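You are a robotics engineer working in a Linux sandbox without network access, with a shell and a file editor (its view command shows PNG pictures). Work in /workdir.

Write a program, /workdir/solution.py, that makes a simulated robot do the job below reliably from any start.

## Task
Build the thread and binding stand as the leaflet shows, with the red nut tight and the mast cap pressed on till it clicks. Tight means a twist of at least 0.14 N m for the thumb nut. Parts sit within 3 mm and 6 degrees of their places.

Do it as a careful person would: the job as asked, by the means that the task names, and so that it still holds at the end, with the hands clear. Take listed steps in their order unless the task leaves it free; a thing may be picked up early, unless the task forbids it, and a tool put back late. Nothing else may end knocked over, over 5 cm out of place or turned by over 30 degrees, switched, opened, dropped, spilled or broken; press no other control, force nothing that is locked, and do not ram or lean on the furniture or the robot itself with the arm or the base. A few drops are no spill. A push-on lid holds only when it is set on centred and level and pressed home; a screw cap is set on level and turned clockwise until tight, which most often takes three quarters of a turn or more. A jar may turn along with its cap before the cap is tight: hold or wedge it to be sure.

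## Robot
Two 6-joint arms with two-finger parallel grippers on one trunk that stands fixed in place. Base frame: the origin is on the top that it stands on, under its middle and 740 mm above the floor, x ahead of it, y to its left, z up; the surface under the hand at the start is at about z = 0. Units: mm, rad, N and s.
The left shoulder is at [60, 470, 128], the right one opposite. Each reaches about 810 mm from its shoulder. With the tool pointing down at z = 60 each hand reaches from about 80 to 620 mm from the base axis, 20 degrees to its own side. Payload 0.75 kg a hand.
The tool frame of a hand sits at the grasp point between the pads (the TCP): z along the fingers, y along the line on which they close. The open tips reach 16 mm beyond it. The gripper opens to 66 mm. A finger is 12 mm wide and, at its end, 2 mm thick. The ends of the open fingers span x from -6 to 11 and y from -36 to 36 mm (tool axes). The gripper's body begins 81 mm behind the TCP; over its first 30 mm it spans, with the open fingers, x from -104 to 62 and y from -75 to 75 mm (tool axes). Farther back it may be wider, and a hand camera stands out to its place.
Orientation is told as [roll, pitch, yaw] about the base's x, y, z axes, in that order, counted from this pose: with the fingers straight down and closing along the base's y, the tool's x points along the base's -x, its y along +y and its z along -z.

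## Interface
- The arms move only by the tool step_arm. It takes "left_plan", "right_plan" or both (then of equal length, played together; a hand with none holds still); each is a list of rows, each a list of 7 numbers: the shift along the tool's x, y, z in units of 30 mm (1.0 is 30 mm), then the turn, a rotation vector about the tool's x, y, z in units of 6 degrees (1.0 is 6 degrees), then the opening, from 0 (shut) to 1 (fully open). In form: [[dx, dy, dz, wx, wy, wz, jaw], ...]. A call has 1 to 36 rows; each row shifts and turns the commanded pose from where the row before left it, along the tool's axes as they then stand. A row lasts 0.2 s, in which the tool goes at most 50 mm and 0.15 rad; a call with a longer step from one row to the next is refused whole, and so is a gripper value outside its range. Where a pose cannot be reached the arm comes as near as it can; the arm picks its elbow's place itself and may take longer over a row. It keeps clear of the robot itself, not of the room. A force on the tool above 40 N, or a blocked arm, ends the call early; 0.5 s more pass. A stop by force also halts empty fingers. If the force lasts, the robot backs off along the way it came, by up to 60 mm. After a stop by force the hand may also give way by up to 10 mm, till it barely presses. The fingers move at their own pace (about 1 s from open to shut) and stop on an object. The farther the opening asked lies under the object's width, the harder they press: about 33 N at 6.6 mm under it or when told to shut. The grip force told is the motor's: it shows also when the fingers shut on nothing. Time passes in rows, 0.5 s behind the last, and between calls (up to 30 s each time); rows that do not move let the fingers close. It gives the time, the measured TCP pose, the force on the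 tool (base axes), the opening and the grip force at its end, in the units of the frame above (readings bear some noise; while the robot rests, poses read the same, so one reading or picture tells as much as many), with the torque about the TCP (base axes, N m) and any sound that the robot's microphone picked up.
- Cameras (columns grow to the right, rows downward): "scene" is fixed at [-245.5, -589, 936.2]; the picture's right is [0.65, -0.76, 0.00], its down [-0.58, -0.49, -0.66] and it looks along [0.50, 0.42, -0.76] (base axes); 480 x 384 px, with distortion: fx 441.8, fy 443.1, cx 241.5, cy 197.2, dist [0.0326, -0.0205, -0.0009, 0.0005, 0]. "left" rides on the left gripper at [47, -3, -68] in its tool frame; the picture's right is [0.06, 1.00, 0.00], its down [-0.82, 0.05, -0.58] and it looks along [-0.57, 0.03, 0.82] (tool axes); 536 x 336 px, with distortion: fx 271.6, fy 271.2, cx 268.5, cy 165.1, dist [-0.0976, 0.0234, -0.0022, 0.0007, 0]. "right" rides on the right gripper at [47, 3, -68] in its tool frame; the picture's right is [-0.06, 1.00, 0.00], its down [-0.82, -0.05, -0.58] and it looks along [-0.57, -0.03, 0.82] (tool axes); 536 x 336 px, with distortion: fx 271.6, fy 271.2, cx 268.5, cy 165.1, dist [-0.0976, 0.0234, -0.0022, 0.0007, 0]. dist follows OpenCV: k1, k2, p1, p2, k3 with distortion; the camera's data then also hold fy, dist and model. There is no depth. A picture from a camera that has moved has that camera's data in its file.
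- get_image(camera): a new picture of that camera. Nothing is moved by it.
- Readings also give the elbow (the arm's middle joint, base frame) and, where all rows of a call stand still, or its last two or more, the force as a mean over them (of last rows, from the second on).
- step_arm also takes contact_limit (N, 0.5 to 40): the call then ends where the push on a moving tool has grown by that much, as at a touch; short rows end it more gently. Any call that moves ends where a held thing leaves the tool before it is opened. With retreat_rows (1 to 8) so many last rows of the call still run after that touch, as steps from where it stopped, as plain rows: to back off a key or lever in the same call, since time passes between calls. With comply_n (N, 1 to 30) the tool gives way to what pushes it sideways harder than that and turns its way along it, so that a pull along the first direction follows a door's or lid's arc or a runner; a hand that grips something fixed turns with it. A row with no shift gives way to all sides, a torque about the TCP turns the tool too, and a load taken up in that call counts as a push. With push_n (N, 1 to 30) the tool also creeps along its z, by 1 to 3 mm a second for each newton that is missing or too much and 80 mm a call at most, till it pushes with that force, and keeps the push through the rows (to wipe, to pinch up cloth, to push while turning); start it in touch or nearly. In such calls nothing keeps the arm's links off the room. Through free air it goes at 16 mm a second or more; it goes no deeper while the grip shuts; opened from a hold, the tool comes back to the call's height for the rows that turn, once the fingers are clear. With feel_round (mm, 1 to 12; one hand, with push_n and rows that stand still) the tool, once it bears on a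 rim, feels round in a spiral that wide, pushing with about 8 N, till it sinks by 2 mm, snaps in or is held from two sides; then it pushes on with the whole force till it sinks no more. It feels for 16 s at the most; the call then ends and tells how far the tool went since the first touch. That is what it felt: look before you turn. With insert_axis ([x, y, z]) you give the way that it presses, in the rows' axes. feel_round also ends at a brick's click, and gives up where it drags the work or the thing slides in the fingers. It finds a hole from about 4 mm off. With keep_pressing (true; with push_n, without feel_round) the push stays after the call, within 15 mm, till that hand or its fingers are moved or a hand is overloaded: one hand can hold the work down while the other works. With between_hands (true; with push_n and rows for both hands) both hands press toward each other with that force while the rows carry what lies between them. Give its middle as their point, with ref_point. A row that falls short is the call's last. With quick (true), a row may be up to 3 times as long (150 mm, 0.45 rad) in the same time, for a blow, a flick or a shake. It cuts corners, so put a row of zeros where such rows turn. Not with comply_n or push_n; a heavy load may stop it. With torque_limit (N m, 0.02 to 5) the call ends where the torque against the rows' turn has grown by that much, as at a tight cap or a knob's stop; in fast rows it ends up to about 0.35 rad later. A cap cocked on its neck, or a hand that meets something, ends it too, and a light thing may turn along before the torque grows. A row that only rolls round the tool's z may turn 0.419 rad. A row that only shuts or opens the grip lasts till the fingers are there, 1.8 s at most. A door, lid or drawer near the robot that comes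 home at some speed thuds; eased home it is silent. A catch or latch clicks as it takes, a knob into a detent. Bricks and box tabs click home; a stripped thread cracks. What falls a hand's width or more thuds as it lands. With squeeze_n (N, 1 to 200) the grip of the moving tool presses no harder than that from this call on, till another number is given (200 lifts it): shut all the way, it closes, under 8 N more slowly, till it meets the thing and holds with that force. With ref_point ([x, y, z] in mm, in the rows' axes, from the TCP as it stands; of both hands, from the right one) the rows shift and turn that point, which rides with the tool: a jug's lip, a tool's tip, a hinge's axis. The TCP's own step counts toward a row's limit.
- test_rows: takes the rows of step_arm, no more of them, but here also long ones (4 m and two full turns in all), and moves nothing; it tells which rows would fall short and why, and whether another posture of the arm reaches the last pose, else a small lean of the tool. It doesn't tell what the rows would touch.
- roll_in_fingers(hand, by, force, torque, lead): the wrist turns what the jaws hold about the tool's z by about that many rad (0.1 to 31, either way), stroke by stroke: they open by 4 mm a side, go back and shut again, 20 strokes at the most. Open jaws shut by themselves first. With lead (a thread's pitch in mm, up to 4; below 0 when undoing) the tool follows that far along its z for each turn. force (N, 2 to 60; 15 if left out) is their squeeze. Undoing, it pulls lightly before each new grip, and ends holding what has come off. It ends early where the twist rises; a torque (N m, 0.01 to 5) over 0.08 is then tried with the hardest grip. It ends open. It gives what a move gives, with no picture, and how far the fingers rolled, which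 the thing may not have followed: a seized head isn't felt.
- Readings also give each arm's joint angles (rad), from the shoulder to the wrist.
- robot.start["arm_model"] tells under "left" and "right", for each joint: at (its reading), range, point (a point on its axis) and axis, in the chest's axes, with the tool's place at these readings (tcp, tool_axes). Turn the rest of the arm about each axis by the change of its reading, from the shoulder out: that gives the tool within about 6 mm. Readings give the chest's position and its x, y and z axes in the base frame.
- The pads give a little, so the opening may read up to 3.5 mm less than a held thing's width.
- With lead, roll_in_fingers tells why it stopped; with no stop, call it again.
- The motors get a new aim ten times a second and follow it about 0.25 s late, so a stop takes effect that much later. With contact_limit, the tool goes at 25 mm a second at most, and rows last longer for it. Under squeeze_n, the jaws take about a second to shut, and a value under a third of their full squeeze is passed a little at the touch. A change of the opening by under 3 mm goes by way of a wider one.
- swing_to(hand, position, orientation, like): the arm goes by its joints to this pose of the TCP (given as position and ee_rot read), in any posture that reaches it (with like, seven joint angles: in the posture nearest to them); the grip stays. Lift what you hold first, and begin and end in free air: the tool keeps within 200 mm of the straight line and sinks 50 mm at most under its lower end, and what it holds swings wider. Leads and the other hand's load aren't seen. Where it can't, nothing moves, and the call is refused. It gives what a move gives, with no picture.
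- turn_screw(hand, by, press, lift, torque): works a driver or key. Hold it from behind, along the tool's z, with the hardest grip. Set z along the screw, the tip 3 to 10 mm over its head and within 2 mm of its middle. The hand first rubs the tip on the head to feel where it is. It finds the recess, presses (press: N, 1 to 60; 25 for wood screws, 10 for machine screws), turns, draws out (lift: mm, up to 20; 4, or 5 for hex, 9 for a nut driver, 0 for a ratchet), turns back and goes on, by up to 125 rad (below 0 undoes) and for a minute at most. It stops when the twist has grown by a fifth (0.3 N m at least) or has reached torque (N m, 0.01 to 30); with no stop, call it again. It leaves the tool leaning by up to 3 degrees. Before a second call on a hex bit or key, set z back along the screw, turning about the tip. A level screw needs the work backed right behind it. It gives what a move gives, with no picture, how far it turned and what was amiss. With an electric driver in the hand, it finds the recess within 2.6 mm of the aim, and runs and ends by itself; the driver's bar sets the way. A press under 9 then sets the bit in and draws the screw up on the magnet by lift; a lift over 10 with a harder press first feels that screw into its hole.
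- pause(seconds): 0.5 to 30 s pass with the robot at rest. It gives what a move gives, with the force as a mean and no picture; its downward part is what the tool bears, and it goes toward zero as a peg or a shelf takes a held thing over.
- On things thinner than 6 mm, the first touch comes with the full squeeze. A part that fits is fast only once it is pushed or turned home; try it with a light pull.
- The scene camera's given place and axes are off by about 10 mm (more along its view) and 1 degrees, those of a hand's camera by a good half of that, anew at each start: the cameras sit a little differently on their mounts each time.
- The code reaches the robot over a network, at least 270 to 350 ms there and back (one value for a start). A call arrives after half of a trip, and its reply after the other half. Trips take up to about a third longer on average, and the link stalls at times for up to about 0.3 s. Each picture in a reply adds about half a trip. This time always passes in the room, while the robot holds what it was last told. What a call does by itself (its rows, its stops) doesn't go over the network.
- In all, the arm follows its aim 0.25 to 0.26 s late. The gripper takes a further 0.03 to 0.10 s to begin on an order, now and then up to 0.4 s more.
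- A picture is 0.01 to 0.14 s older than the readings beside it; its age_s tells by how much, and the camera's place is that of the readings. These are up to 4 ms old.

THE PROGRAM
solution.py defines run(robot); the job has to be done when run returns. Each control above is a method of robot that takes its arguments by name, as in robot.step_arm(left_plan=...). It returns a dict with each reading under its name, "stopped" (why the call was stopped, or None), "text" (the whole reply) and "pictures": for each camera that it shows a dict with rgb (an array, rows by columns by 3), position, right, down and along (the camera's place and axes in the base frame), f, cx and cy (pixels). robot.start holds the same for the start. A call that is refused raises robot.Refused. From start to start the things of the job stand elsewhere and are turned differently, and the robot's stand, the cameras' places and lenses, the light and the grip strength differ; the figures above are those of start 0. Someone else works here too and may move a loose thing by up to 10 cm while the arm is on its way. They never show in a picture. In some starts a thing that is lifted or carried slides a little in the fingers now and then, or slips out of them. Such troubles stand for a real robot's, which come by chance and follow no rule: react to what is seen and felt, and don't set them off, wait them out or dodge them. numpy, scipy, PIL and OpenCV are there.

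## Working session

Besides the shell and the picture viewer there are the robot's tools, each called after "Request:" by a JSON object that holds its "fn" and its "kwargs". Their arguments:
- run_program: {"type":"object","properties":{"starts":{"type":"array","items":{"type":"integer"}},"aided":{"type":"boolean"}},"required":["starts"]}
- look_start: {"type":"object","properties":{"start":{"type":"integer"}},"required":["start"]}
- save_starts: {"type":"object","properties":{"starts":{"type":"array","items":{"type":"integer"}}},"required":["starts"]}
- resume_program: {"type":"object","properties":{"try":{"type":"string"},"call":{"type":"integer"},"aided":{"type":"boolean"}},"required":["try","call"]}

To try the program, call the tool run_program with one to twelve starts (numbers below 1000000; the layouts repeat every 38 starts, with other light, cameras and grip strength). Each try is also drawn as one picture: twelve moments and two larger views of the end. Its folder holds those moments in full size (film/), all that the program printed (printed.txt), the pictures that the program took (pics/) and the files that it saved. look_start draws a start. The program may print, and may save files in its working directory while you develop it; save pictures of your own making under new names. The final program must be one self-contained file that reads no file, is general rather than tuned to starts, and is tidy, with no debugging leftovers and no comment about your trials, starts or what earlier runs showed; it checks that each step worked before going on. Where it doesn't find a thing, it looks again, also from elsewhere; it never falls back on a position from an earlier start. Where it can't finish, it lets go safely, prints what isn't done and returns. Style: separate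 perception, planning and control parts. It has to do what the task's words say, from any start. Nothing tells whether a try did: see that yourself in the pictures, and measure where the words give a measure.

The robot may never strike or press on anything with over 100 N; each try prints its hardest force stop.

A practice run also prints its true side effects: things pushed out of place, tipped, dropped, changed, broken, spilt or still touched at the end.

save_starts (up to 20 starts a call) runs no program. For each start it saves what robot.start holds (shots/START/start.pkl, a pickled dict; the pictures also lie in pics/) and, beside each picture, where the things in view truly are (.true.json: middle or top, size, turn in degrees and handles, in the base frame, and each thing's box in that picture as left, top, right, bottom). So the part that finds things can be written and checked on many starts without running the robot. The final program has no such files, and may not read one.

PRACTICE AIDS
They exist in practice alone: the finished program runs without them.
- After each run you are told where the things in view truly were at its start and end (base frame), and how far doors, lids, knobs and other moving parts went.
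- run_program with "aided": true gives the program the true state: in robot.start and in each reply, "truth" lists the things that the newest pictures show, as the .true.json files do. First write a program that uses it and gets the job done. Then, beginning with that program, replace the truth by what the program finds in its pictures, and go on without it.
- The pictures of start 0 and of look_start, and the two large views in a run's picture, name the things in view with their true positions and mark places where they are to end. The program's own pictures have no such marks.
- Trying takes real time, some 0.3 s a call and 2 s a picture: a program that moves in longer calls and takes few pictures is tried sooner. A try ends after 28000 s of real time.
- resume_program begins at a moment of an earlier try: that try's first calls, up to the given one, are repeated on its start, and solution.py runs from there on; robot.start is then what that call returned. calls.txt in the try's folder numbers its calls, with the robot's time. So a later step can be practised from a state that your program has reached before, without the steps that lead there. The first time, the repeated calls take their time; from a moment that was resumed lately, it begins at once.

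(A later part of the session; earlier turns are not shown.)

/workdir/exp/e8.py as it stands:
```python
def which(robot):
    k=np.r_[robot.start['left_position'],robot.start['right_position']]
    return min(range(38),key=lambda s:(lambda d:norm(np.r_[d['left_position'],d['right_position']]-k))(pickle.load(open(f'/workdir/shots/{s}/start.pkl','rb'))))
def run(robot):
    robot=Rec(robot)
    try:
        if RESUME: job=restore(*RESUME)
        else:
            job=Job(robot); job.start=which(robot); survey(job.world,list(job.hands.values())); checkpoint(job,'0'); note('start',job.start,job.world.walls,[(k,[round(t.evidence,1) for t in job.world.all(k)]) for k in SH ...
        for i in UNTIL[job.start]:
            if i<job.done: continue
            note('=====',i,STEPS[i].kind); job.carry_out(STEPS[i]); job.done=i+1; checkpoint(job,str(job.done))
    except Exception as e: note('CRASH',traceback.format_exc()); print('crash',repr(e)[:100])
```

View /workdir/v/a.png

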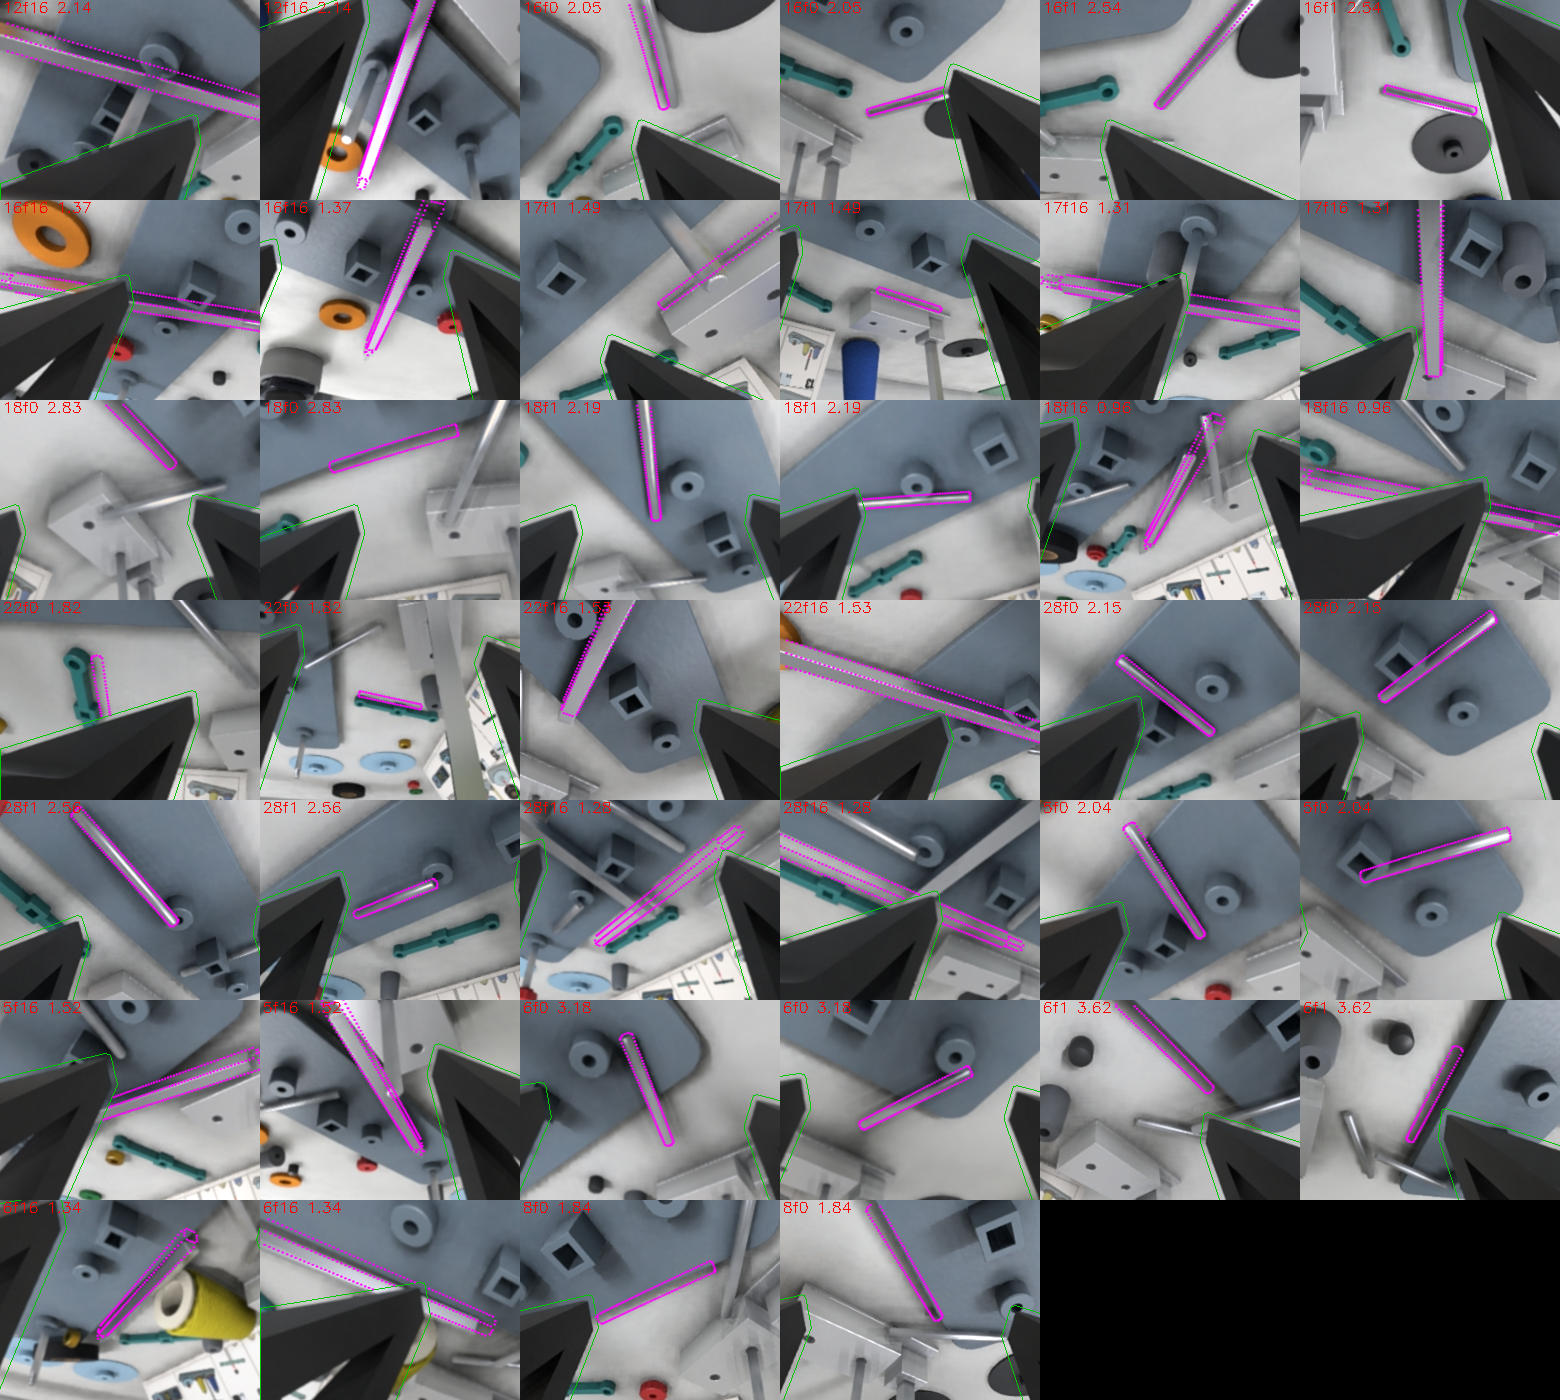

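```bash
cd /workdir; wc -l src/*.py; cat src/90_job.py
```

```text
   165 src/10_basics.py
   285 src/20_shapes.py
   236 src/30_camera.py
   172 src/35_world.py
   386 src/38_scene.py
   214 src/39_fallen.py
   107 src/50_space.py
   157 src/55_grips.py
    43 src/58_views.py
   230 src/70_control.py
    62 src/80_survey.py
   368 src/85_skills.py
   121 src/90_job.py
  2546 total


# ======================================================================================
# The job
# ======================================================================================

SKILLS = {"blue cone": Centring, "yellow cone": Centring, "nut": Screwing, "cap": Capping}


class Job:
    ATTEMPTS = 8

    def __init__(self, robot):
        self.world = World(robot.start)
        self.hands = {side: Hand(robot, self.world, side) for side in SHOULDERS}
        self.done = 0

    def candidates(self, kind):
        things = [thing for thing in self.world.all(kind, "table", "rack") if thing.evidence > 1.2 or thing.place == "rack"]
        return self.world.all(kind, "seat") or things[:COUNTS.get(kind, 1)]

    def look_round(self, spot, sides):
        """Pictures of a spot on the table from so many sides, each by the nearer hand that can."""
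        points = np.array([(x, y, 15) for x in (-50, 0, 50) for y in (-50, 0, 50)]) + spot * (1, 1, 0)
        pictures = []
        for _ in range(sides):
            sights = [(spot - picture.eye) * (1, 1, 0) / norm((spot - picture.eye)[:2]) for picture in pictures]
            for side in sorted(SHOULDERS, key=lambda side: norm(SHOULDERS[side] - spot)):
                hand = self.hands[side]
                rest(self.hands[OTHER[side]])
                hand.jaw = 1.0
                if hand.go_to_one_of(vantages(self.world, side, points, (), avoid=sights, **TOP_VIEW)):
                    pictures.append(hand.picture())
                    self.world.absorb(pictures[-1])
                    break
        return pictures

    def search(self, kind):
        """Looks for a part round where it was last seen, then all over the table; checks each find from a second side."""
        centre = self.world.last_seen.get(kind, np.array([300.0, 0, 0]))
        grid = [np.array([x, y, 0.0]) for x in (110, 330, 550) for y in range(-620, 600, 190)]
        checked = []
        for spot in [None, centre, *sorted(grid, key=lambda spot: norm(spot - centre))]:
            if spot is not None:
                self.look_round(spot, 1)
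            for thing in self.world.all(kind, "table"):
                if thing not in checked and not self.candidates(kind):
                    checked.append(thing)
                    self.look_round(thing.position, 2)
            if self.candidates(kind):
                return
        raise Setback(f"no {kind} is found")

    def plan(self, seat):
        """A carry for the seat's part, and the spot on the table where it ends if one hand cannot do it."""
        world, target, things = self.world, seat.at(seat.step.seat), self.candidates(seat.step.kind)
        for _ in range(25):
            carries = [plan_carry(world, thing, thing.pose, target, seat.drop) for thing in things]
            carry, spot = max(filter(None, carries), key=lambda option: option.merit, default=None), None
            if not carry:
                relays = (plan_relay(world, thing, target, seat.drop) for thing in things)
                carry, spot = next(filter(None, relays), (None, None))
            if not carry:
                break
            note('carry', carry.side, carry.merit, carry.thing.position, carry.grip[2, 3], tilt_of(carry.grip @ pose(rotation=TOOL_DOWN)) * 57, spot is not None and spot[:2, 3])
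            rest(self.hands[OTHER[carry.side]])
            if body_allows(self.hands[carry.side], carry.thing, carry.grip):
                return carry, spot
        raise Setback(f"the {seat.step.kind} is out of reach")

    def fetch(self, seat):
        """Takes a part for the seat, by way of the table if need be; returns the hand that holds it."""
        for _ in range(3):
            if not self.candidates(seat.step.kind):
                self.search(seat.step.kind)
            carry, spot = self.plan(seat)
            hand = self.hands[carry.side]
            take(hand, carry.thing, carry.grip)
            if spot is None:
                return hand
            set_on_table(hand, spot)
        raise Setback(f"the {seat.step.kind} cannot be brought to the stand")

    def mount(self, step):
        seat = Seat(self.world, step)
        hand = next((hand for hand in self.hands.values() if hand.held), None) or self.fetch(seat)
        watcher = self.hands[OTHER[hand.side]]
        rest(watcher)
        SKILLS.get(step.kind, Fitting)(hand, watcher, seat).carry_out()

    def put_aside(self, hand):
        for spot in free_spots(self.world, hand.held):
            with suppress(NoWay):
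                return set_on_table(hand, spot)

    def recover(self, step):
        """Frees the hands after a setback; a part is put down to be taken anew, only a pole stays in the hand."""
        seat = Seat(self.world, step)
        for hand in self.hands.values():
            if hand.held:
                hand.play(hand.still(4))
                hand.check_hold()
                offset = seat.offset(hand.held)
                if norm(offset[:2]) < 15 and offset[2] < step.gates[0] + 10:
                    hand.slide(holding_pose(hand, seat.at(step.gates[0] + OVERHEAD)), 6, free=False)
                if hand.held.kind not in POLES:
                    rest(self.hands[OTHER[hand.side]])
                    self.put_aside(hand)

    def carry_out(self, step):
        for _ in range(self.ATTEMPTS):
            try:
                return self.mount(step)
            except Setback as setback:
                trouble = setback
                note('SETBACK', setback)
            try:
                self.recover(step)
            except Setback as setback:
                note('SETBACK in recovery', setback)
        raise trouble
```

```bash
cd /workdir; cat src/39_fallen.py; cat mk.sh; cat exp/e7.py; cat exp/e10.py
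```

```text
# ======================================================================================
# Perception 4: a part that has fallen, and may lie in any pose and on top of other things
# ======================================================================================

def turned_over(kind):
    """Turns a part end for end about its middle."""
    return pose(2 * SHAPES[kind].centre, about(0, np.pi))


def spot_values(image, pixels):
    spots = np.clip(np.rint(pixels).astype(int), 0, np.array(image.shape[1::-1]) - 1)
    return image[spots[..., 1], spots[..., 0]]


class StraySearch:
    """Searches pictures from several sides for a part that no known thing accounts for.
    Its trial poses are those of the part's middle."""

    REACH, HIGHEST = 260.0, 45.0        # how far from the spot the part may lie, and how high up

    def __init__(self, world, pictures, kind, spot):
        self.pictures, self.kind, self.shape, self.spot = pictures, kind, SHAPES[kind], spot * (1, 1, 0)
        self.solids = [(thing.shape, thing.pose) for thing in world.solid_things() if thing.kind != "leaflet"]
        self.screens, self.random = world.screens(), np.random.default_rng(0)
        self.corners = np.array([(TABLE[0][0], world.walls[1] + 12), (world.walls[0] - 12, TABLE[1][1])])
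        self.hull = np.unique(np.vstack([hull[::1 + len(hull) // 48] for hull in self.shape.hulls]), axis=0) - self.shape.centre
        self.marks = {picture: self.mark(picture) for picture in pictures}

    def on_table(self, points):
        return ((points[..., :2] > self.corners[0]) & (points[..., :2] < self.corners[1])).all(axis=-1)

    def telling(self, picture):
        """The pixels that show the table or something that the part may lie on."""
        table = picture.mask_where(lambda rays: self.on_table(picture.eye - rays * picture.eye[2] / np.minimum(rays[:, 2:], -1e-3)))
        return table > picture.blocked | picture.arm_silhouette() | picture.screened(self.screens)

    def grounded(self, frames):
        """The poses at heights that can be, and how unlikely each of them is."""
        lowest = (frames[:, 2, :3] @ self.hull.T).min(axis=1) + frames[:, 2, 3]
        allowed = np.clip(lowest, 0, self.HIGHEST)
        return shifted(frames, np.outer(allowed - lowest, UP)), 0.002 * allowed

    def narrow(self, frames, step, swing):
        """A random search that narrows in on a few distinct poses; returns them with their merits, best first."""
        for scale, count in zip(np.geomspace(1, 0.12, 12), np.geomspace(24, 5, 12)):
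            frames, doubt = self.grounded(frames)
            merit = sum(self.merit(picture, frames) for picture in self.pictures) - doubt
            marks = np.hstack([frames[:, :3, 3], 0.8 * self.shape.radius * frames[:, :3, 2]])
            groups, pool = [], np.argsort(-merit)
            while len(pool) and len(groups) < count:
                alike = norm(marks[pool] - marks[pool[0]]) < 6 + 0.5 * self.shape.radius
                groups.append(pool[alike][:4])
                pool = pool[~alike]
            best = [(merit[group[0]], frames[group[0]]) for group in groups]
            parents = frames[np.concatenate(groups)]
            jumps = self.random.normal(0, scale, (2, 40 * len(parents), 3)) * self.random.uniform(0.3, 1, (40 * len(parents), 1))
            jumps = pose(jumps[0] * step, Rotation.from_rotvec(jumps[1] * swing).as_matrix())
            frames = np.vstack([parents, np.repeat(parents, 40, axis=0) @ jumps])
        return best

    def polish(self, middle, loose):
        """Fits a pose to the edges in all pictures; returns how well they bear it out, and the part's pose.
        `loose` tells how far it may be off along and about the base axes."""
        frame, blur = middle @ pose(-self.shape.centre), np.diag(np.square([0.5] * 3 + [0.005] * 3))
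        for share, reaches in ((1, (6, 4)), (0.7, (4, 3)), (0.4, (3, 2)), (0.2, (2, 1.5))):
            carry = twist_at(-frame[:3, :3] @ self.shape.centre)
            spread = carry @ np.diag(np.square(share * np.array(loose))) @ carry.T
            fits = [Fit(picture, self.shape, frame, spread + blur, self.solids + self.screens) for picture in self.pictures]
            fits = [fit for fit in fits if fit.refine(reaches)]
            terms = sum((np.linalg.solve(np.eye(6) + fit.weight @ blur, np.c_[fit.weight, fit.pull]) for fit in fits), np.zeros((6, 7)))
            change = spread @ np.linalg.solve(np.eye(6) + terms[:, :6] @ spread, terms[:, 6])
            frame = pose(frame[:3, 3] + change[:3], turn(change[3:]) @ frame[:3, :3])
        return sum(fit.match * fit.share for fit in fits) / (0.4 + sum(fit.share for fit in fits)), frame

    def likeliest(self, options):
        """Of (match, pose) options; a part that falls mostly stays right way up, with its foot near the spot."""
        self.options = options
        return max(options, key=lambda option: option[0] + 0.3 * min(option[1][2, 2] + 0.35, 0) + 0.02 * option[1][2, 2]
                   - 3e-4 * norm(option[1][:3, 3] - self.spot))


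class ColourSearch(StraySearch):
    """Looks for the pose whose silhouettes cover the most of the part's colour and run along edges."""

    SURE = 0.48

    def mark(self, picture):
        """Per pixel: 1 where it may show the part, below 0 where it does not, 0 where it cannot tell."""
        colour = colour_mask(picture, self.kind)
        marks = np.where(colour, 1.0, -0.7)
        for solid, frame in self.solids:
            area = grown(picture.silhouette(solid.hulls, frame), 2) > 0
            if area.any():
                tints = picture.shades[area][:, :2]
                unlike = norm(tints - COLOURS[self.kind][:2]) < norm(tints - np.median(tints, axis=0)) - 0.02
                marks[area] = np.where(colour[area] & unlike, 1, -0.7 if solid is SHAPES["deck"] else -0.2)
        return np.float32(marks * self.telling(picture))

    def covered(self, picture, outline, sides):
        """The sum of the marks inside each outline, taken row by row between its sides."""
        pitch = np.ptp(outline[..., 1], axis=1) / 16
        rows = outline[..., 1].min(axis=1)[:, None] + pitch[:, None] * np.arange(0.5, 16)
        shares = (rows[..., None] - outline[:, None, :, 1]) / (sides[:, None, :, 1] + 1e-9)
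        columns = (outline[:, None, :, 0] + shares * sides[:, None, :, 0]) * ((shares >= 0) & (shares < 1))
        sums = np.pad(self.marks[picture], 1).cumsum(axis=1)
        left, right = (spot_values(sums, np.stack([(columns * (sign * sides[:, None, :, 1] > 0)).sum(axis=2) + 0.5, rows + 1], axis=-1))
                       for sign in (-1, 1))
        return (right - left).sum(axis=1) * pitch

    def merit(self, picture, frames):
        angles = np.linspace(0, 2 * np.pi, 20, endpoint=False)
        corners = picture.project(self.hull @ np.swapaxes(frames[:, :3, :3], 1, 2) + frames[:, None, :3, 3])
        outermost = (np.c_[np.cos(angles), np.sin(angles)] @ np.swapaxes(corners, 1, 2)).argmax(axis=2)
        outline = np.take_along_axis(corners, outermost[..., None], axis=1)
        sides = np.roll(outline, -1, axis=1) - outline
        pixels = outline + np.reshape([0.15, 0.5, 0.85], (3, 1, 1, 1)) * sides
        edges = np.maximum(picture.edge_quality(pixels, sides[..., ::-1] * (-1, 1) / (norm(sides)[..., None] + 1e-9), True), 0)
        edges *= spot_values(grown(np.uint8(self.marks[picture] > 0), 3), pixels)
        size = np.sort(self.shape.high - self.shape.low)[1:] * picture.focal[0] / norm(picture.eye - self.spot)
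        return self.covered(picture, outline, sides) / size.prod() + 0.35 * (edges.mean(axis=0) * norm(sides)).sum(axis=1) / size.sum()

    def best(self):
        """(match, pose) of the likeliest way that the part lies; a mere hint has a match of zero."""
        span = np.arange(-self.REACH, self.REACH, 5.0)
        grid = self.spot + np.stack(np.meshgrid(span, span, np.arange(5, self.HIGHEST + self.shape.centre[2], 6.0)), axis=-1).reshape(-1, 3)
        grid = grid[self.on_table(grid)]
        star = 0.6 * self.hull[::len(self.hull) // 9]
        seeds = grid[np.argsort(0.003 * grid[:, 2] - votes(self.pictures, self.marks, star, pose(grid)))[:600]]
        tilts = self.random.integers(0, 2, 6000) * np.pi / 2 + self.random.normal(0, 0.12, 6000)
        turns = about(2, self.random.uniform(0, 2 * np.pi, 6000)) @ about(1, tilts)
        size = min(self.shape.radius, 45)
        guesses = self.narrow(pose(np.repeat(seeds, 10, axis=0), turns), 12, 12 / size)
        self.guesses = guesses
        if guesses[0][0] < 0.25:
            return 0.0, None
        trials = [trial for merit, middle in guesses if merit > 0.6 * guesses[0][0]
                  for trial in (middle, middle @ pose(rotation=about(0, np.pi)), pose(middle[:3, 3], about(2, yaw_of(middle))))]
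        match, frame = self.likeliest([self.polish(trial, [4] * 3 + [4 / size] * 3) for trial in trials])
        return (match, frame) if match > self.SURE else (0.0, guesses[0][1])


class PoleSearch(StraySearch):
    """Bare steel has no colour of its own: looks for a grey strip between two straight edges of nothing else."""

    SURE = 0.5

    def __init__(self, *arguments):
        super().__init__(*arguments)
        self.stations = np.linspace(-1, 1, 32) * self.shape.centre[2]
        self.ground = np.zeros((1600, 1000), np.float32)
        hulls = [to_world(frame, hull) for solid, frame in self.solids for hull in solid.hulls]
        for hull in sorted((hull for hull in hulls if hull[:, 2].max() < 60), key=lambda hull: hull[:, 2].max()):
            cv2.fillConvexPoly(self.ground, cv2.convexHull(np.int32(hull[:, :2] - self.corners[0])), hull[:, 2].max())

    def mark(self, picture):
        """The pixels in which an edge would be news."""
        known = np.zeros_like(picture.blocked)
        for solid, frame in self.solids:
            points = to_world(frame, Fit(picture, solid, frame, np.eye(6), self.solids).local)
            known[tuple(np.rint(picture.project(points)).astype(int).T[::-1])] = 1
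        return self.telling(picture) > grown(known, 3)

    def grounded(self, frames):
        """Lays each pole on the highest points under it to either side of its middle, if those are near."""
        heights = spot_values(self.ground, frames[:, None, :2, 3] + self.stations[:, None] * frames[:, None, :2, 2] - self.corners[0])
        slopes = (heights[:, None, 16:] - heights[:, :16, None]) / (self.stations[16:] - self.stations[:16, None])
        middles = (heights[:, :16, None] - slopes * self.stations[:16, None]).reshape(len(frames), -1) + self.shape.high[0]
        slope = np.clip(slopes.reshape(len(frames), -1)[np.arange(len(frames)), middles.argmax(axis=1)], -1, 1)
        laid = pose(np.c_[frames[:, :2, 3], middles.max(axis=1)],
                    about(2, np.arctan2(frames[:, 1, 2], frames[:, 0, 2])) @ about(1, np.arccos(slope)))
        near = np.abs(laid[:, 2, 3] - frames[:, 2, 3]) + np.abs(slope - frames[:, 2, 2]) * self.stations[-1] < 14
        return np.where(near[:, None, None], laid, super().grounded(frames)[0]), 0.15 * len(self.pictures) * ~near

    def merit(self, picture, frames):
        axis = frames[:, None, :3, 3] + self.stations[:, None] * frames[:, None, :3, 2]
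        across = np.cross(frames[:, :3, 2], frames[:, :3, 3] - picture.eye)
        across /= norm(across)[:, None]
        across *= 4 if self.kind == "pin" else 6 * np.abs(np.einsum("ki,kij->kj", across, frames[:, :3, :2])).sum(axis=1)[:, None]
        flanks = picture.project(np.stack([axis - across[:, None], axis + across[:, None]]))
        along = np.gradient(flanks[0], axis=1)
        news = spot_values(self.marks[picture], flanks)
        edges = np.maximum(picture.edge_quality(flanks, along[..., ::-1] * (-1, 1) / (norm(along)[..., None] + 1e-9), True), 0) * news
        tint = norm(spot_values(picture.shades, flanks.mean(axis=0))[..., :2])
        worth = edges.mean(axis=0) + np.sqrt(edges.prod(axis=0)) - 0.4 - np.clip(10 * (tint - 0.08), 0, 0.6)
        return (worth * picture.shows(axis) * news.any(axis=0) * np.minimum(norm(along), 2) / 2).mean(axis=1)

    def lines(self, picture):
        """The rays through both ends of the longest straight edges that are news."""
        found = cv2.createLineSegmentDetector(quant=1.2).detect(np.uint8(np.clip(picture.image.mean(axis=2), 0, 255)))[0]
        ends = (np.zeros(4) if found is None else found).reshape(-1, 2, 2)
        length = norm(ends[:, 1] - ends[:, 0]) * spot_values(self.marks[picture], np.linspace(ends[:, 0], ends[:, 1], 9)).mean(axis=0)
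        return picture.rays(ends[np.argsort(-length)[:40]]).reshape(-1, 2, 3)

    def best(self):
        """(merit, pose) of the likeliest way that the pole lies; a mere hint has a merit of zero."""
        rays, spans = {picture: self.lines(picture) for picture in self.pictures}, [np.zeros((0, 2, 3))]
        for first, second in permutations(self.pictures, 2):
            planes = np.cross(rays[second][:, 0], rays[second][:, 1])
            reach = (planes @ (second.eye - first.eye)) / (rays[first] @ planes.T + 1e-9)
            spans.append((first.eye + np.einsum("aeb,aei->abei", reach, rays[first])).reshape(-1, 2, 3))
        spans = np.vstack(spans)
        spans = spans[((np.abs(spans[..., 2] - 35) < 42) & (norm(spans - self.spot) < 1.5 * self.REACH)).all(axis=1)]
        if not len(spans):
            return 0.0, None
        along = spans[:, 1] - spans[:, 0]
        turns = about(2, np.arctan2(along[:, 1], along[:, 0])) @ about(1, np.arctan2(norm(along[:, :2]), along[:, 2]))
        shifts = [(2, y * self.shape.high[1], z * self.stations[-1]) for y in (-1, 0, 1) for z in (-0.6, -0.3, 0, 0.3, 0.6)]
        frames = (pose(spans.mean(axis=1), turns)[:, None] @ pose(shifts)).reshape(-1, 4, 4)
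        self.guesses = self.narrow(frames, (2.5, 2.5, 0.3 * self.stations[-1]), 2 / self.stations[-1])
        merit, middle = self.guesses[0]
        frame = self.likeliest([self.polish(middle @ pose(rotation=about(0, angle)), [3, 3, 0.1, 0.002, 0.002, 0.02]) for angle in (0, np.pi)])[1]
        return (merit, frame) if merit > self.SURE else (0.0, middle if merit > 0.25 else None)
#!/bin/bash
# mk.sh experiment until [run checkpoint]: builds solution.py for development
cd /workdir; cat src/[0-9]*.py dev/wrap.py exp/tools.py exp/$1.py > solution.py
echo "UNTIL=$2" >> solution.py
if [ -n "$3" ]; then echo "RESUME=('$3','$4')" >> solution.py; grep "CHECKPOINT $4 " runs/$3/trace.txt; else echo "RESUME=None" >> solution.py; fi
python -m py_compile solution.py
exec(open('/workdir/exp/e8.py').read().split('def run')[0])
def run(robot):
    robot=Rec(robot)
    try:
        if RESUME: job=restore(*RESUME)
        else:
            job=Job(robot); job.start=which(robot); note('start',job.start); survey(job.world,list(job.hands.values())); checkpoint(job,'0'); note('start',job.start,job.world.walls,[(k,[round(t.evidence,1) for t in job.world.all(k)]) for k in SHAPES if job.world.all(k)])
        for i in (UNTIL.get(job.start,range(19)) if isinstance(UNTIL,dict) else range(UNTIL)):
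            if i<job.done: continue
            note('=====',i,STEPS[i].kind); job.carry_out(STEPS[i]); job.done=i+1; checkpoint(job,str(job.done))
        for h in job.hands.values(): rest(h)
        print('all done')
    except Exception as e: note('CRASH',traceback.format_exc()); print('crash',repr(e)[:100])
exec(open('/workdir/exp/e8.py').read().split('def run')[0])
def drop_test(job,i,rng):
    step=STEPS[i]; seat=Seat(job.world,step); hand=job.fetch(seat); rest(job.hands[OTHER[hand.side]]); thing=hand.held
    merit, tool = best_setting(working_room(hand.world, hand.side, thing, slim=True), thing.kind, inverse(thing.local), seat.at(step.seat), seat.drop, 0)
    space=hand.space(); goal,_=space.postures(shifted(tool,seat.drop*UP)); P=hand.between(space.route(hand.model.joints,goal))
    k=min(int(rng.uniform(0,1)**1.3*len(P)),len(P)-3)
    rows=hand.rows_along(P[:k+1]); hand.jaw=min(1,(GRIPS[thing.kind].width+3.5)/66); rows+=hand.rows_along(P[k+1:k+3],True)
    at=forward(hand.model.shoulder,P[k+1])@thing.local
    if not hand.play(rows): hand.resync()
    hand.play(hand.still(5)); hand.held=None; job.world.forget(thing); note('DROP',step.kind,k,len(P),at[:3,3],hand.sounds); hand.sounds=''
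    job.pics=job.look_round(at[:3,3],3); job.at=at; job.kind=step.kind
    for p in job.pics: p.fits=[]
    checkpoint(job,'f%d'%i); job.pics=None
def run(robot):
    robot=Rec(robot)
    try:
        job=Job(robot); job.start=which(robot); survey(job.world,list(job.hands.values())); checkpoint(job,'0'); rng=np.random.default_rng(job.start)
        for i in UNTIL[job.start]:
            note('=====',i,STEPS[int(abs(i))].kind)
            if i>=0 and isinstance(i,int): job.carry_out(STEPS[i]); continue
            try: drop_test(job,int(abs(i)),rng)
            except Setback as e: note('SETBACK',e); job.recover(STEPS[int(abs(i))])
        for h in job.hands.values(): rest(h)
        print('all done')
    except Exception as e: note('CRASH',traceback.format_exc()); print('crash',repr(e)[:100])
```

```bash
cd /workdir; cat src/85_skills.py
```

```text
# ======================================================================================
# Control 3: taking, carrying and letting go
# ======================================================================================

def holding_pose(hand, frame):
    """The tool pose that gives the held part this pose, with the least spin."""
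    thing = hand.held
    spin = yaw_of(inverse(frame) @ thing.pose)
    if thing.kind in SYMMETRY:
        spin -= wrap(spin, 2 * np.pi / SYMMETRY[thing.kind])
    return frame @ pose(rotation=about(2, spin)) @ inverse(thing.local)


def sinking_drag(hand):
    """The upthrust that the joints' friction feigns, read after a free descent."""
    return np.clip(hand.upthrust, 2, 9)


def sink(hand, depths, upthrust):
    """Goes on down to each depth in turn; False as soon as the hand meets that much upthrust."""
    start = hand.goal
    for depth in depths:
        hand.slide(shifted(start, -depth * UP), 6, free=False, onward=True)
        if hand.upthrust > upthrust:
            return False
    return True


def body_allows(hand, thing, grip):
    """Whether the robot, which keeps well off its own body, lets the hand take a part by this grip."""
    if min(norm(thing.position - frame[:3, 3]) for _, frame in hand.world.fixtures) > 260:
        return True
    rest(hand)
    tool = thing.pose @ grip
    nudged = [shifted(tool, (x, y, -3)) for x in (-4, 4) for y in (-4, 4)]
    if hand.may_reach([shifted(backed(tool, HOVER), 70 * UP), backed(tool, HOVER), *nudged], jaw_opening(thing.kind)):
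        return True
    hand.world.bumps[hand.side].append(solve_joints(hand.model.shoulder, tool))
    return False


def settle(hand, tool, leeway):
    """Slides onto a pose, and again from a little way back if the joints stuck and left the hand off it."""
    for attempt in range(4):
        if (np.abs(to_local(tool, hand.pose[:3, 3])) < np.add(leeway, 0.3 * max(attempt - 1, 0))).all():
            break
        if attempt:
            hand.slide(backed(tool, 16), 8)
        hand.slide(tool, 5)


def take(hand, thing, grip):
    """Grips a part where the camera confirms it, and lifts it free."""
    world, lift = hand.world, lift_of(thing)
    hand.jaw = jaw_opening(thing.kind) / FULL_OPENING
    hand.travel(backed(thing.pose @ grip, HOVER))
    seen = hand.look(thing, thing.parent)
    if thing in seen or thing.parent in seen:
        if not np.isfinite(station_merit(working_room(world, hand.side, thing), (thing.pose @ grip)[None], lift, 0)[0]):
            raise Setback(f"there is no room to take the {thing.kind} that way")
        hand.slide(backed(thing.pose @ grip, 20))
        hand.look(thing)
    if thing not in world.things or (thing not in seen and thing.parent not in seen):
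        world.forget(thing)
        raise Setback(f"the {thing.kind} is not where it was")
    settle(hand, thing.pose @ grip, (1.5, 2.0, 5.0) if thing.kind in POLES else (2.0, 3.0, 1.8))
    hand.set_jaws(0)
    world.grasp(thing, hand.model, grip)
    hand.held = thing
    hand.check_hold()
    if lift:
        hand.slide(shifted(hand.pose, lift * UP), 8, free=False)
        hand.check_hold()
    hand.look()


def bring_over(hand, target, drop):
    """Carries the held part to `drop` above a target pose; returns the tool pose at the target."""
    thing = hand.held
    merit, tool = best_setting(working_room(hand.world, hand.side, thing, slim=True), thing.kind, inverse(thing.local), target, drop, 0)
    if not np.isfinite(merit):
        raise NoWay(f"the {thing.kind} cannot be set down there as it is held")
    hand.travel(shifted(tool, drop * UP))
    hand.check_hold()
    hand.look()
    return tool


def let_go(hand, kind):
    """Opens the fingers and draws the hand back."""
    hand.held = None
    hand.set_jaws(leaving_opening(kind))
    hand.slide(backed(hand.pose, HOVER), 10, free=False)


def set_on_table(hand, spot):
    thing = hand.held
    bring_over(hand, spot, OVERHEAD)
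    hand.slide(holding_pose(hand, shifted(spot, 4 * UP)), 5)
    sink(hand, np.arange(3, 14, 1.6), sinking_drag(hand) + 3)
    thing.hang(None, pose(thing.position * (1, 1, 0), about(2, yaw_of(thing.pose))), resting(thing.kind, 2))
    thing.place = "table"
    let_go(hand, thing.kind)
    hand.look(thing)


# ======================================================================================
# Control 4: fitting a part onto the stand
# ======================================================================================

class Seat:
    """The upright axis that a step's part goes onto: that of a socket, the stud, or the pole that stands there."""

    def __init__(self, world, step):
        self.step, self.base = step, world.one("base")
        self.stack = [thing for thing in world.things if thing.parent is self.base
                      and thing.place == "stand" and abs(thing.local[1, 3] - step.y) < 10]
        self.pole = next((thing for thing in self.stack if thing.kind in POLES), None)
        self.axis = self.pole or next(thing for thing in self.stack if thing.kind in dict(FITTINGS))

    def at(self, height):
        return self.axis.pose @ pose((0, 0, height - BASE_TOP))

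    def offset(self, thing):
        """Where a part's underside is: off the axis (x, y) and its height."""
        return to_local(self.at(0), thing.position)

    def carries(self, thing):
        """Whether a part is past the first gate."""
        offset = self.offset(thing)
        return norm(offset[:2]) < 15 and offset[2] < self.step.gates[0] - 2

    @property
    def drop(self):
        return self.step.gates[0] - self.step.seat + OVERHEAD


class Fitting:
    """One hand threads its part onto a seat while the other hand's camera watches from the side."""

    PLAY, SIDES = 0.3, 1            # how far off the axis the part may come to lie; views that its check needs

    def __init__(self, hand, watcher, seat):
        self.hand, self.watcher, self.seat, self.step = hand, watcher, seat, seat.step
        self.world, self.thing = hand.world, hand.held
        self.sights, self.stations, self.drag = [], [], 5.0
        self.home, self.expected, self.fast = self.step.seat, self.step.seat, True

    @property
    def height(self):
        return self.seat.offset(self.thing)[2]

    def watch_from_new_side(self):
        """Moves the watcher to where it sees the seat from a direction not used lately."""
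        heights = np.linspace(max(self.step.seat + 5, self.step.gates[0] - 60), self.step.gates[0] + 20, 6)
        points = to_world(self.seat.at(0), heights[:, None] * UP)
        subjects = [self.thing, self.seat.base, *self.seat.stack]
        self.watcher.jaw = 1.0
        if self.watcher.go_to_one_of(vantages(self.world, self.watcher.side, points, subjects,
                                              avoid=self.sights[-2:], keep_off=self.stations, **SIDE_VIEW)):
            sight = (points[0] - self.watcher.model.camera.position) * (1, 1, 0)
            self.sights.append(sight / norm(sight))
        return self.observe()

    def observe(self):
        self.world.disturb(self.seat.base, self.seat.pole)
        return self.watcher.look(self.seat.axis)

    def measure_afresh(self):
        """Doubts what the pictures have told so far, and looks from two more sides."""
        self.seat.base.shake(self.seat.at(0), [1.5, 1.5, 0, 0, 0, 0.003])
        self.seat.axis.shake(self.seat.at(BASE_TOP), [0.2, 0.2, 0, 0, 0, 0] + bool(self.seat.pole) * np.array([0, 0, 0, 0.008, 0.008, 0]))
        self.thing.shake(self.hand.pose @ pose(PAD), [1, 1, 1, 0.01, 0.02, 0.01])
        for _ in range(2):
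            self.watch_from_new_side()

    def pose_at(self, height, offset=(0, 0)):
        return holding_pose(self.hand, self.seat.at(height) @ pose((*offset, 0)))

    def line_up(self):
        """Holds the part over the seat and measures both from two sides."""
        tool = self.hand.pose
        if not self.seat.carries(self.thing):
            tool = bring_over(self.hand, self.seat.at(self.step.seat), self.seat.drop)
            self.hand.slide(self.pose_at(self.step.gates[0] + 14), 6)
        self.stations = [tool, backed(tool, HOVER)]
        for _ in range(2):
            self.watch_from_new_side()
            note('lined', self.seat.offset(self.thing) - (0, 0, self.step.gates[0]), (inverse(self.seat.at(0)) @ self.thing.pose)[:2, 2] * 57)

    def hover_at(self, height, offset, run_up, free):
        """Comes down to a height with a run-up, again if the joints stuck and left the part off its aim."""
        for attempt in range(3 if free else 1):
            if attempt or self.height < height + run_up - 4:
                self.hand.slide(self.pose_at(height + run_up, offset), 7, free=False)
            self.hand.slide(self.pose_at(height, offset), 4, free)
            self.drag = sinking_drag(self.hand) if free else self.drag
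            miss = self.seat.offset(self.thing) - (*offset, height)
            if norm(miss[:2]) < self.step.slack + 0.2 * attempt and abs(miss[2]) < 2:
                break

    def lower(self, end):
        """Lowers the part, in short steps wherever it may catch, till something bears it or it is past the end."""
        top, first = self.height, self.step.gates[0]
        if top > first - 3:
            if not sink(self.hand, top - first + np.arange(0.5, 6, 1.6), self.drag + 3):
                return
        top = height = self.height
        depths = []
        while height > end:
            height -= np.clip(min(abs(height - mark) for mark in (*self.step.gates[1:], self.step.seat) if mark < height + 9) - 1, 2.5, 14)
            depths.append(top - height)
        sink(self.hand, depths, self.drag + 4.5)

    def is_down(self):
        """Whether the part may be let go. The roll falls the last bit, since a finger is in its bore."""
        return self.height < self.step.seat + (7.5 if self.step.kind == "roll" else 2.5)

    def thread(self):
        """Pecks lightly wherever the part catches, till it is down on its seat."""
        step = self.step
        beliefs = {gate: HoleBelief(step.slack) for gate in step.gates}
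        catch = step.gates[0]
        for attempt in range(30):
            outside = catch == step.gates[0]
            self.hover_at(catch + 2.5, beliefs[catch].best() if catch in beliefs else (0, 0), 12 if outside else 6, outside)
            self.lower(step.seat + 6 if step.kind == "roll" else step.seat - 7)
            self.hand.check_hold()
            self.observe()
            note('down', step.kind, self.seat.offset(self.thing), (inverse(self.seat.at(0)) @ self.thing.pose)[:2, 2] * 57, self.hand.upthrust)
            if self.is_down():
                return
            catch = next((gate for gate in step.gates if abs(self.height - gate) < 3), min(self.height, step.gates[0]))
            if catch in beliefs:
                beliefs[catch].missed_at(self.seat.offset(self.thing)[:2])
            if attempt % 6 == 3:
                self.hand.slide(self.pose_at(catch + (14 if catch == step.gates[0] else 6)), 7, free=False)
                self.measure_afresh()
                beliefs = {gate: HoleBelief(step.slack) for gate in step.gates}
        raise Setback(f"the {step.kind} does not slip on")

    def fasten(self):
        """Most parts hold by their weight."""

    def leave(self):
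        """Lets go, and takes the part to lie on its seat."""
        kind, seat = self.step.kind, self.seat
        spin = yaw_of(inverse(seat.base.pose) @ self.thing.pose)
        spin = wrap(spin, 2 * np.pi / SYMMETRY[kind]) if kind in SYMMETRY else 0.0
        local = pose(to_local(seat.base.pose, seat.at(self.expected)[:3, 3]), about(2, spin))
        self.world.forget(self.thing)
        self.thing = self.world.add(kind, seat.base, local, [self.PLAY, self.PLAY, 0.2 if kind in POLES else 1.0, 0.012, 0.012, 0.03], "seat")
        let_go(self.hand, kind)

    def check(self):
        """Raises a setback unless the watcher sees the part in its place."""
        thing, self.stations = self.thing, []
        seen = int(bool(self.sights) and thing in self.observe())
        for _ in range(3):
            if not (seen and self.is_home()):
                thing.shake(thing.pose, [0.3, 0.3, 2.0, 0.02, 0.02, 0.03])
            if seen < self.SIDES or not self.is_home():
                seen += thing in self.watch_from_new_side()
        note('placed', thing.kind, seen, self.fast, self.seat.offset(thing), thing.local[:2, 2] * 57)
        if not seen:
            self.world.forget(thing)
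            raise Setback(f"the {thing.kind} is not on the stand")
        if not (self.fast and self.is_home()):
            raise Setback(f"the {thing.kind} is not home")
        thing.place = "stand"

    def is_home(self):
        miss = self.seat.offset(self.thing) - self.home * UP
        return norm(miss[:2]) < 2.0 and norm(miss) < 2.8 and tilt_of(self.thing.pose) < math.radians(5)

    def carry_out(self):
        self.hand.sounds = ""
        try:
            self.line_up()
            if not self.is_down():
                self.thread()
            self.fasten()
        except Dropped:
            if norm(self.seat.offset(self.thing)[:2]) > 15:
                raise
        self.leave()
        self.check()


class Centring(Fitting):
    """Sets a cone, which has play round its holder, down once more and right in the middle."""

    PLAY, SIDES = 1.5, 2

    def fasten(self):
        self.hover_at(self.step.seat + 2, (0, 0), 14, True)
        note('centred', self.seat.offset(self.thing), (inverse(self.seat.at(0)) @ self.thing.pose)[:2, 2] * 57)


class Screwing(Fitting):
    """Turns the nut down its thread, stroke by stroke, till the wrist feels it tight."""

    LEAD, TRAVEL, TORQUE, SWING = 1.25, 7.2, 0.25, 2.6

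    def __init__(self, hand, watcher, seat):
        super().__init__(hand, watcher, seat)
        self.home, self.fast = self.step.seat - self.TRAVEL, False

    def regrip(self):
        """Winds the open fingers back, and shuts them on the nut where it now is."""
        hand = self.hand
        hand.twist(-self.SWING)
        tool = self.seat.at(self.expected + 4 + PAD[2]) @ pose(rotation=TOOL_DOWN)
        settle(hand, tool @ pose(rotation=about(2, yaw_of(inverse(tool) @ hand.pose))), (1.5, 1.5, 2.5))
        hand.set_jaws(0)

    def stroke(self):
        """Turns forward, slowly where the nut may be about to bear; False if the torque stops it."""
        hand = self.hand
        brisk = min(hand.posture[5] + (self.expected - self.home - 1.3) * 2 * np.pi / self.LEAD, self.SWING)
        free = brisk < hand.posture[5] + 0.4 or hand.twist(brisk, torque_limit=self.TORQUE)
        return free and (brisk == self.SWING or hand.twist(self.SWING, 0.08, torque_limit=self.TORQUE))

    def proves_tight(self):
        """Leans on the nut in small steps till the wrist reads the full torque at rest, twice running."""
        readings = [0.0]
        while len(readings) < 9 and min(readings[-2:]) < self.TORQUE:
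            self.hand.twist(self.hand.posture[5] + (0.04 if readings[-1] < self.TORQUE else 0.005))
            readings.append(self.hand.torque)
        note('proof', readings)
        return min(readings[-2:]) >= self.TORQUE

    def fasten(self):
        hand = self.hand
        rest(self.watcher)
        self.sights, self.expected = [], self.height
        for _ in range(14):
            hand.check_hold()
            start = hand.model.joints[5]
            free = self.stroke()
            self.fast = not free and self.proves_tight()
            self.expected = max(self.home, self.expected - (hand.model.joints[5] - start) * self.LEAD / (2 * np.pi))
            note('stroke', start, hand.model.joints[5], self.expected, to_local(self.seat.at(0), hand.pose[:3, 3]), hand.model.opening)
            hand.set_jaws(leaving_opening("nut"))
            if not free:
                hand.resync()
            if self.fast:
                break
            self.regrip()


class Capping(Fitting):
    """Presses the cap straight down, harder and harder, till it clicks."""

    def __init__(self, hand, watcher, seat):
        super().__init__(hand, watcher, seat)
        self.fast = False

    def fasten(self):
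        for force in range(6, 40, 3):
            self.fast = any(sound in self.hand.sounds for sound in ("snap", "click"))
            note('press', force - 3, self.fast, self.hand.reply[self.hand.side + '_ft_force'], self.seat.offset(self.thing))
            if self.fast or self.hand.upthrust > 33:
                break
            self.hand.press(force)
        self.hand.press(0)
```

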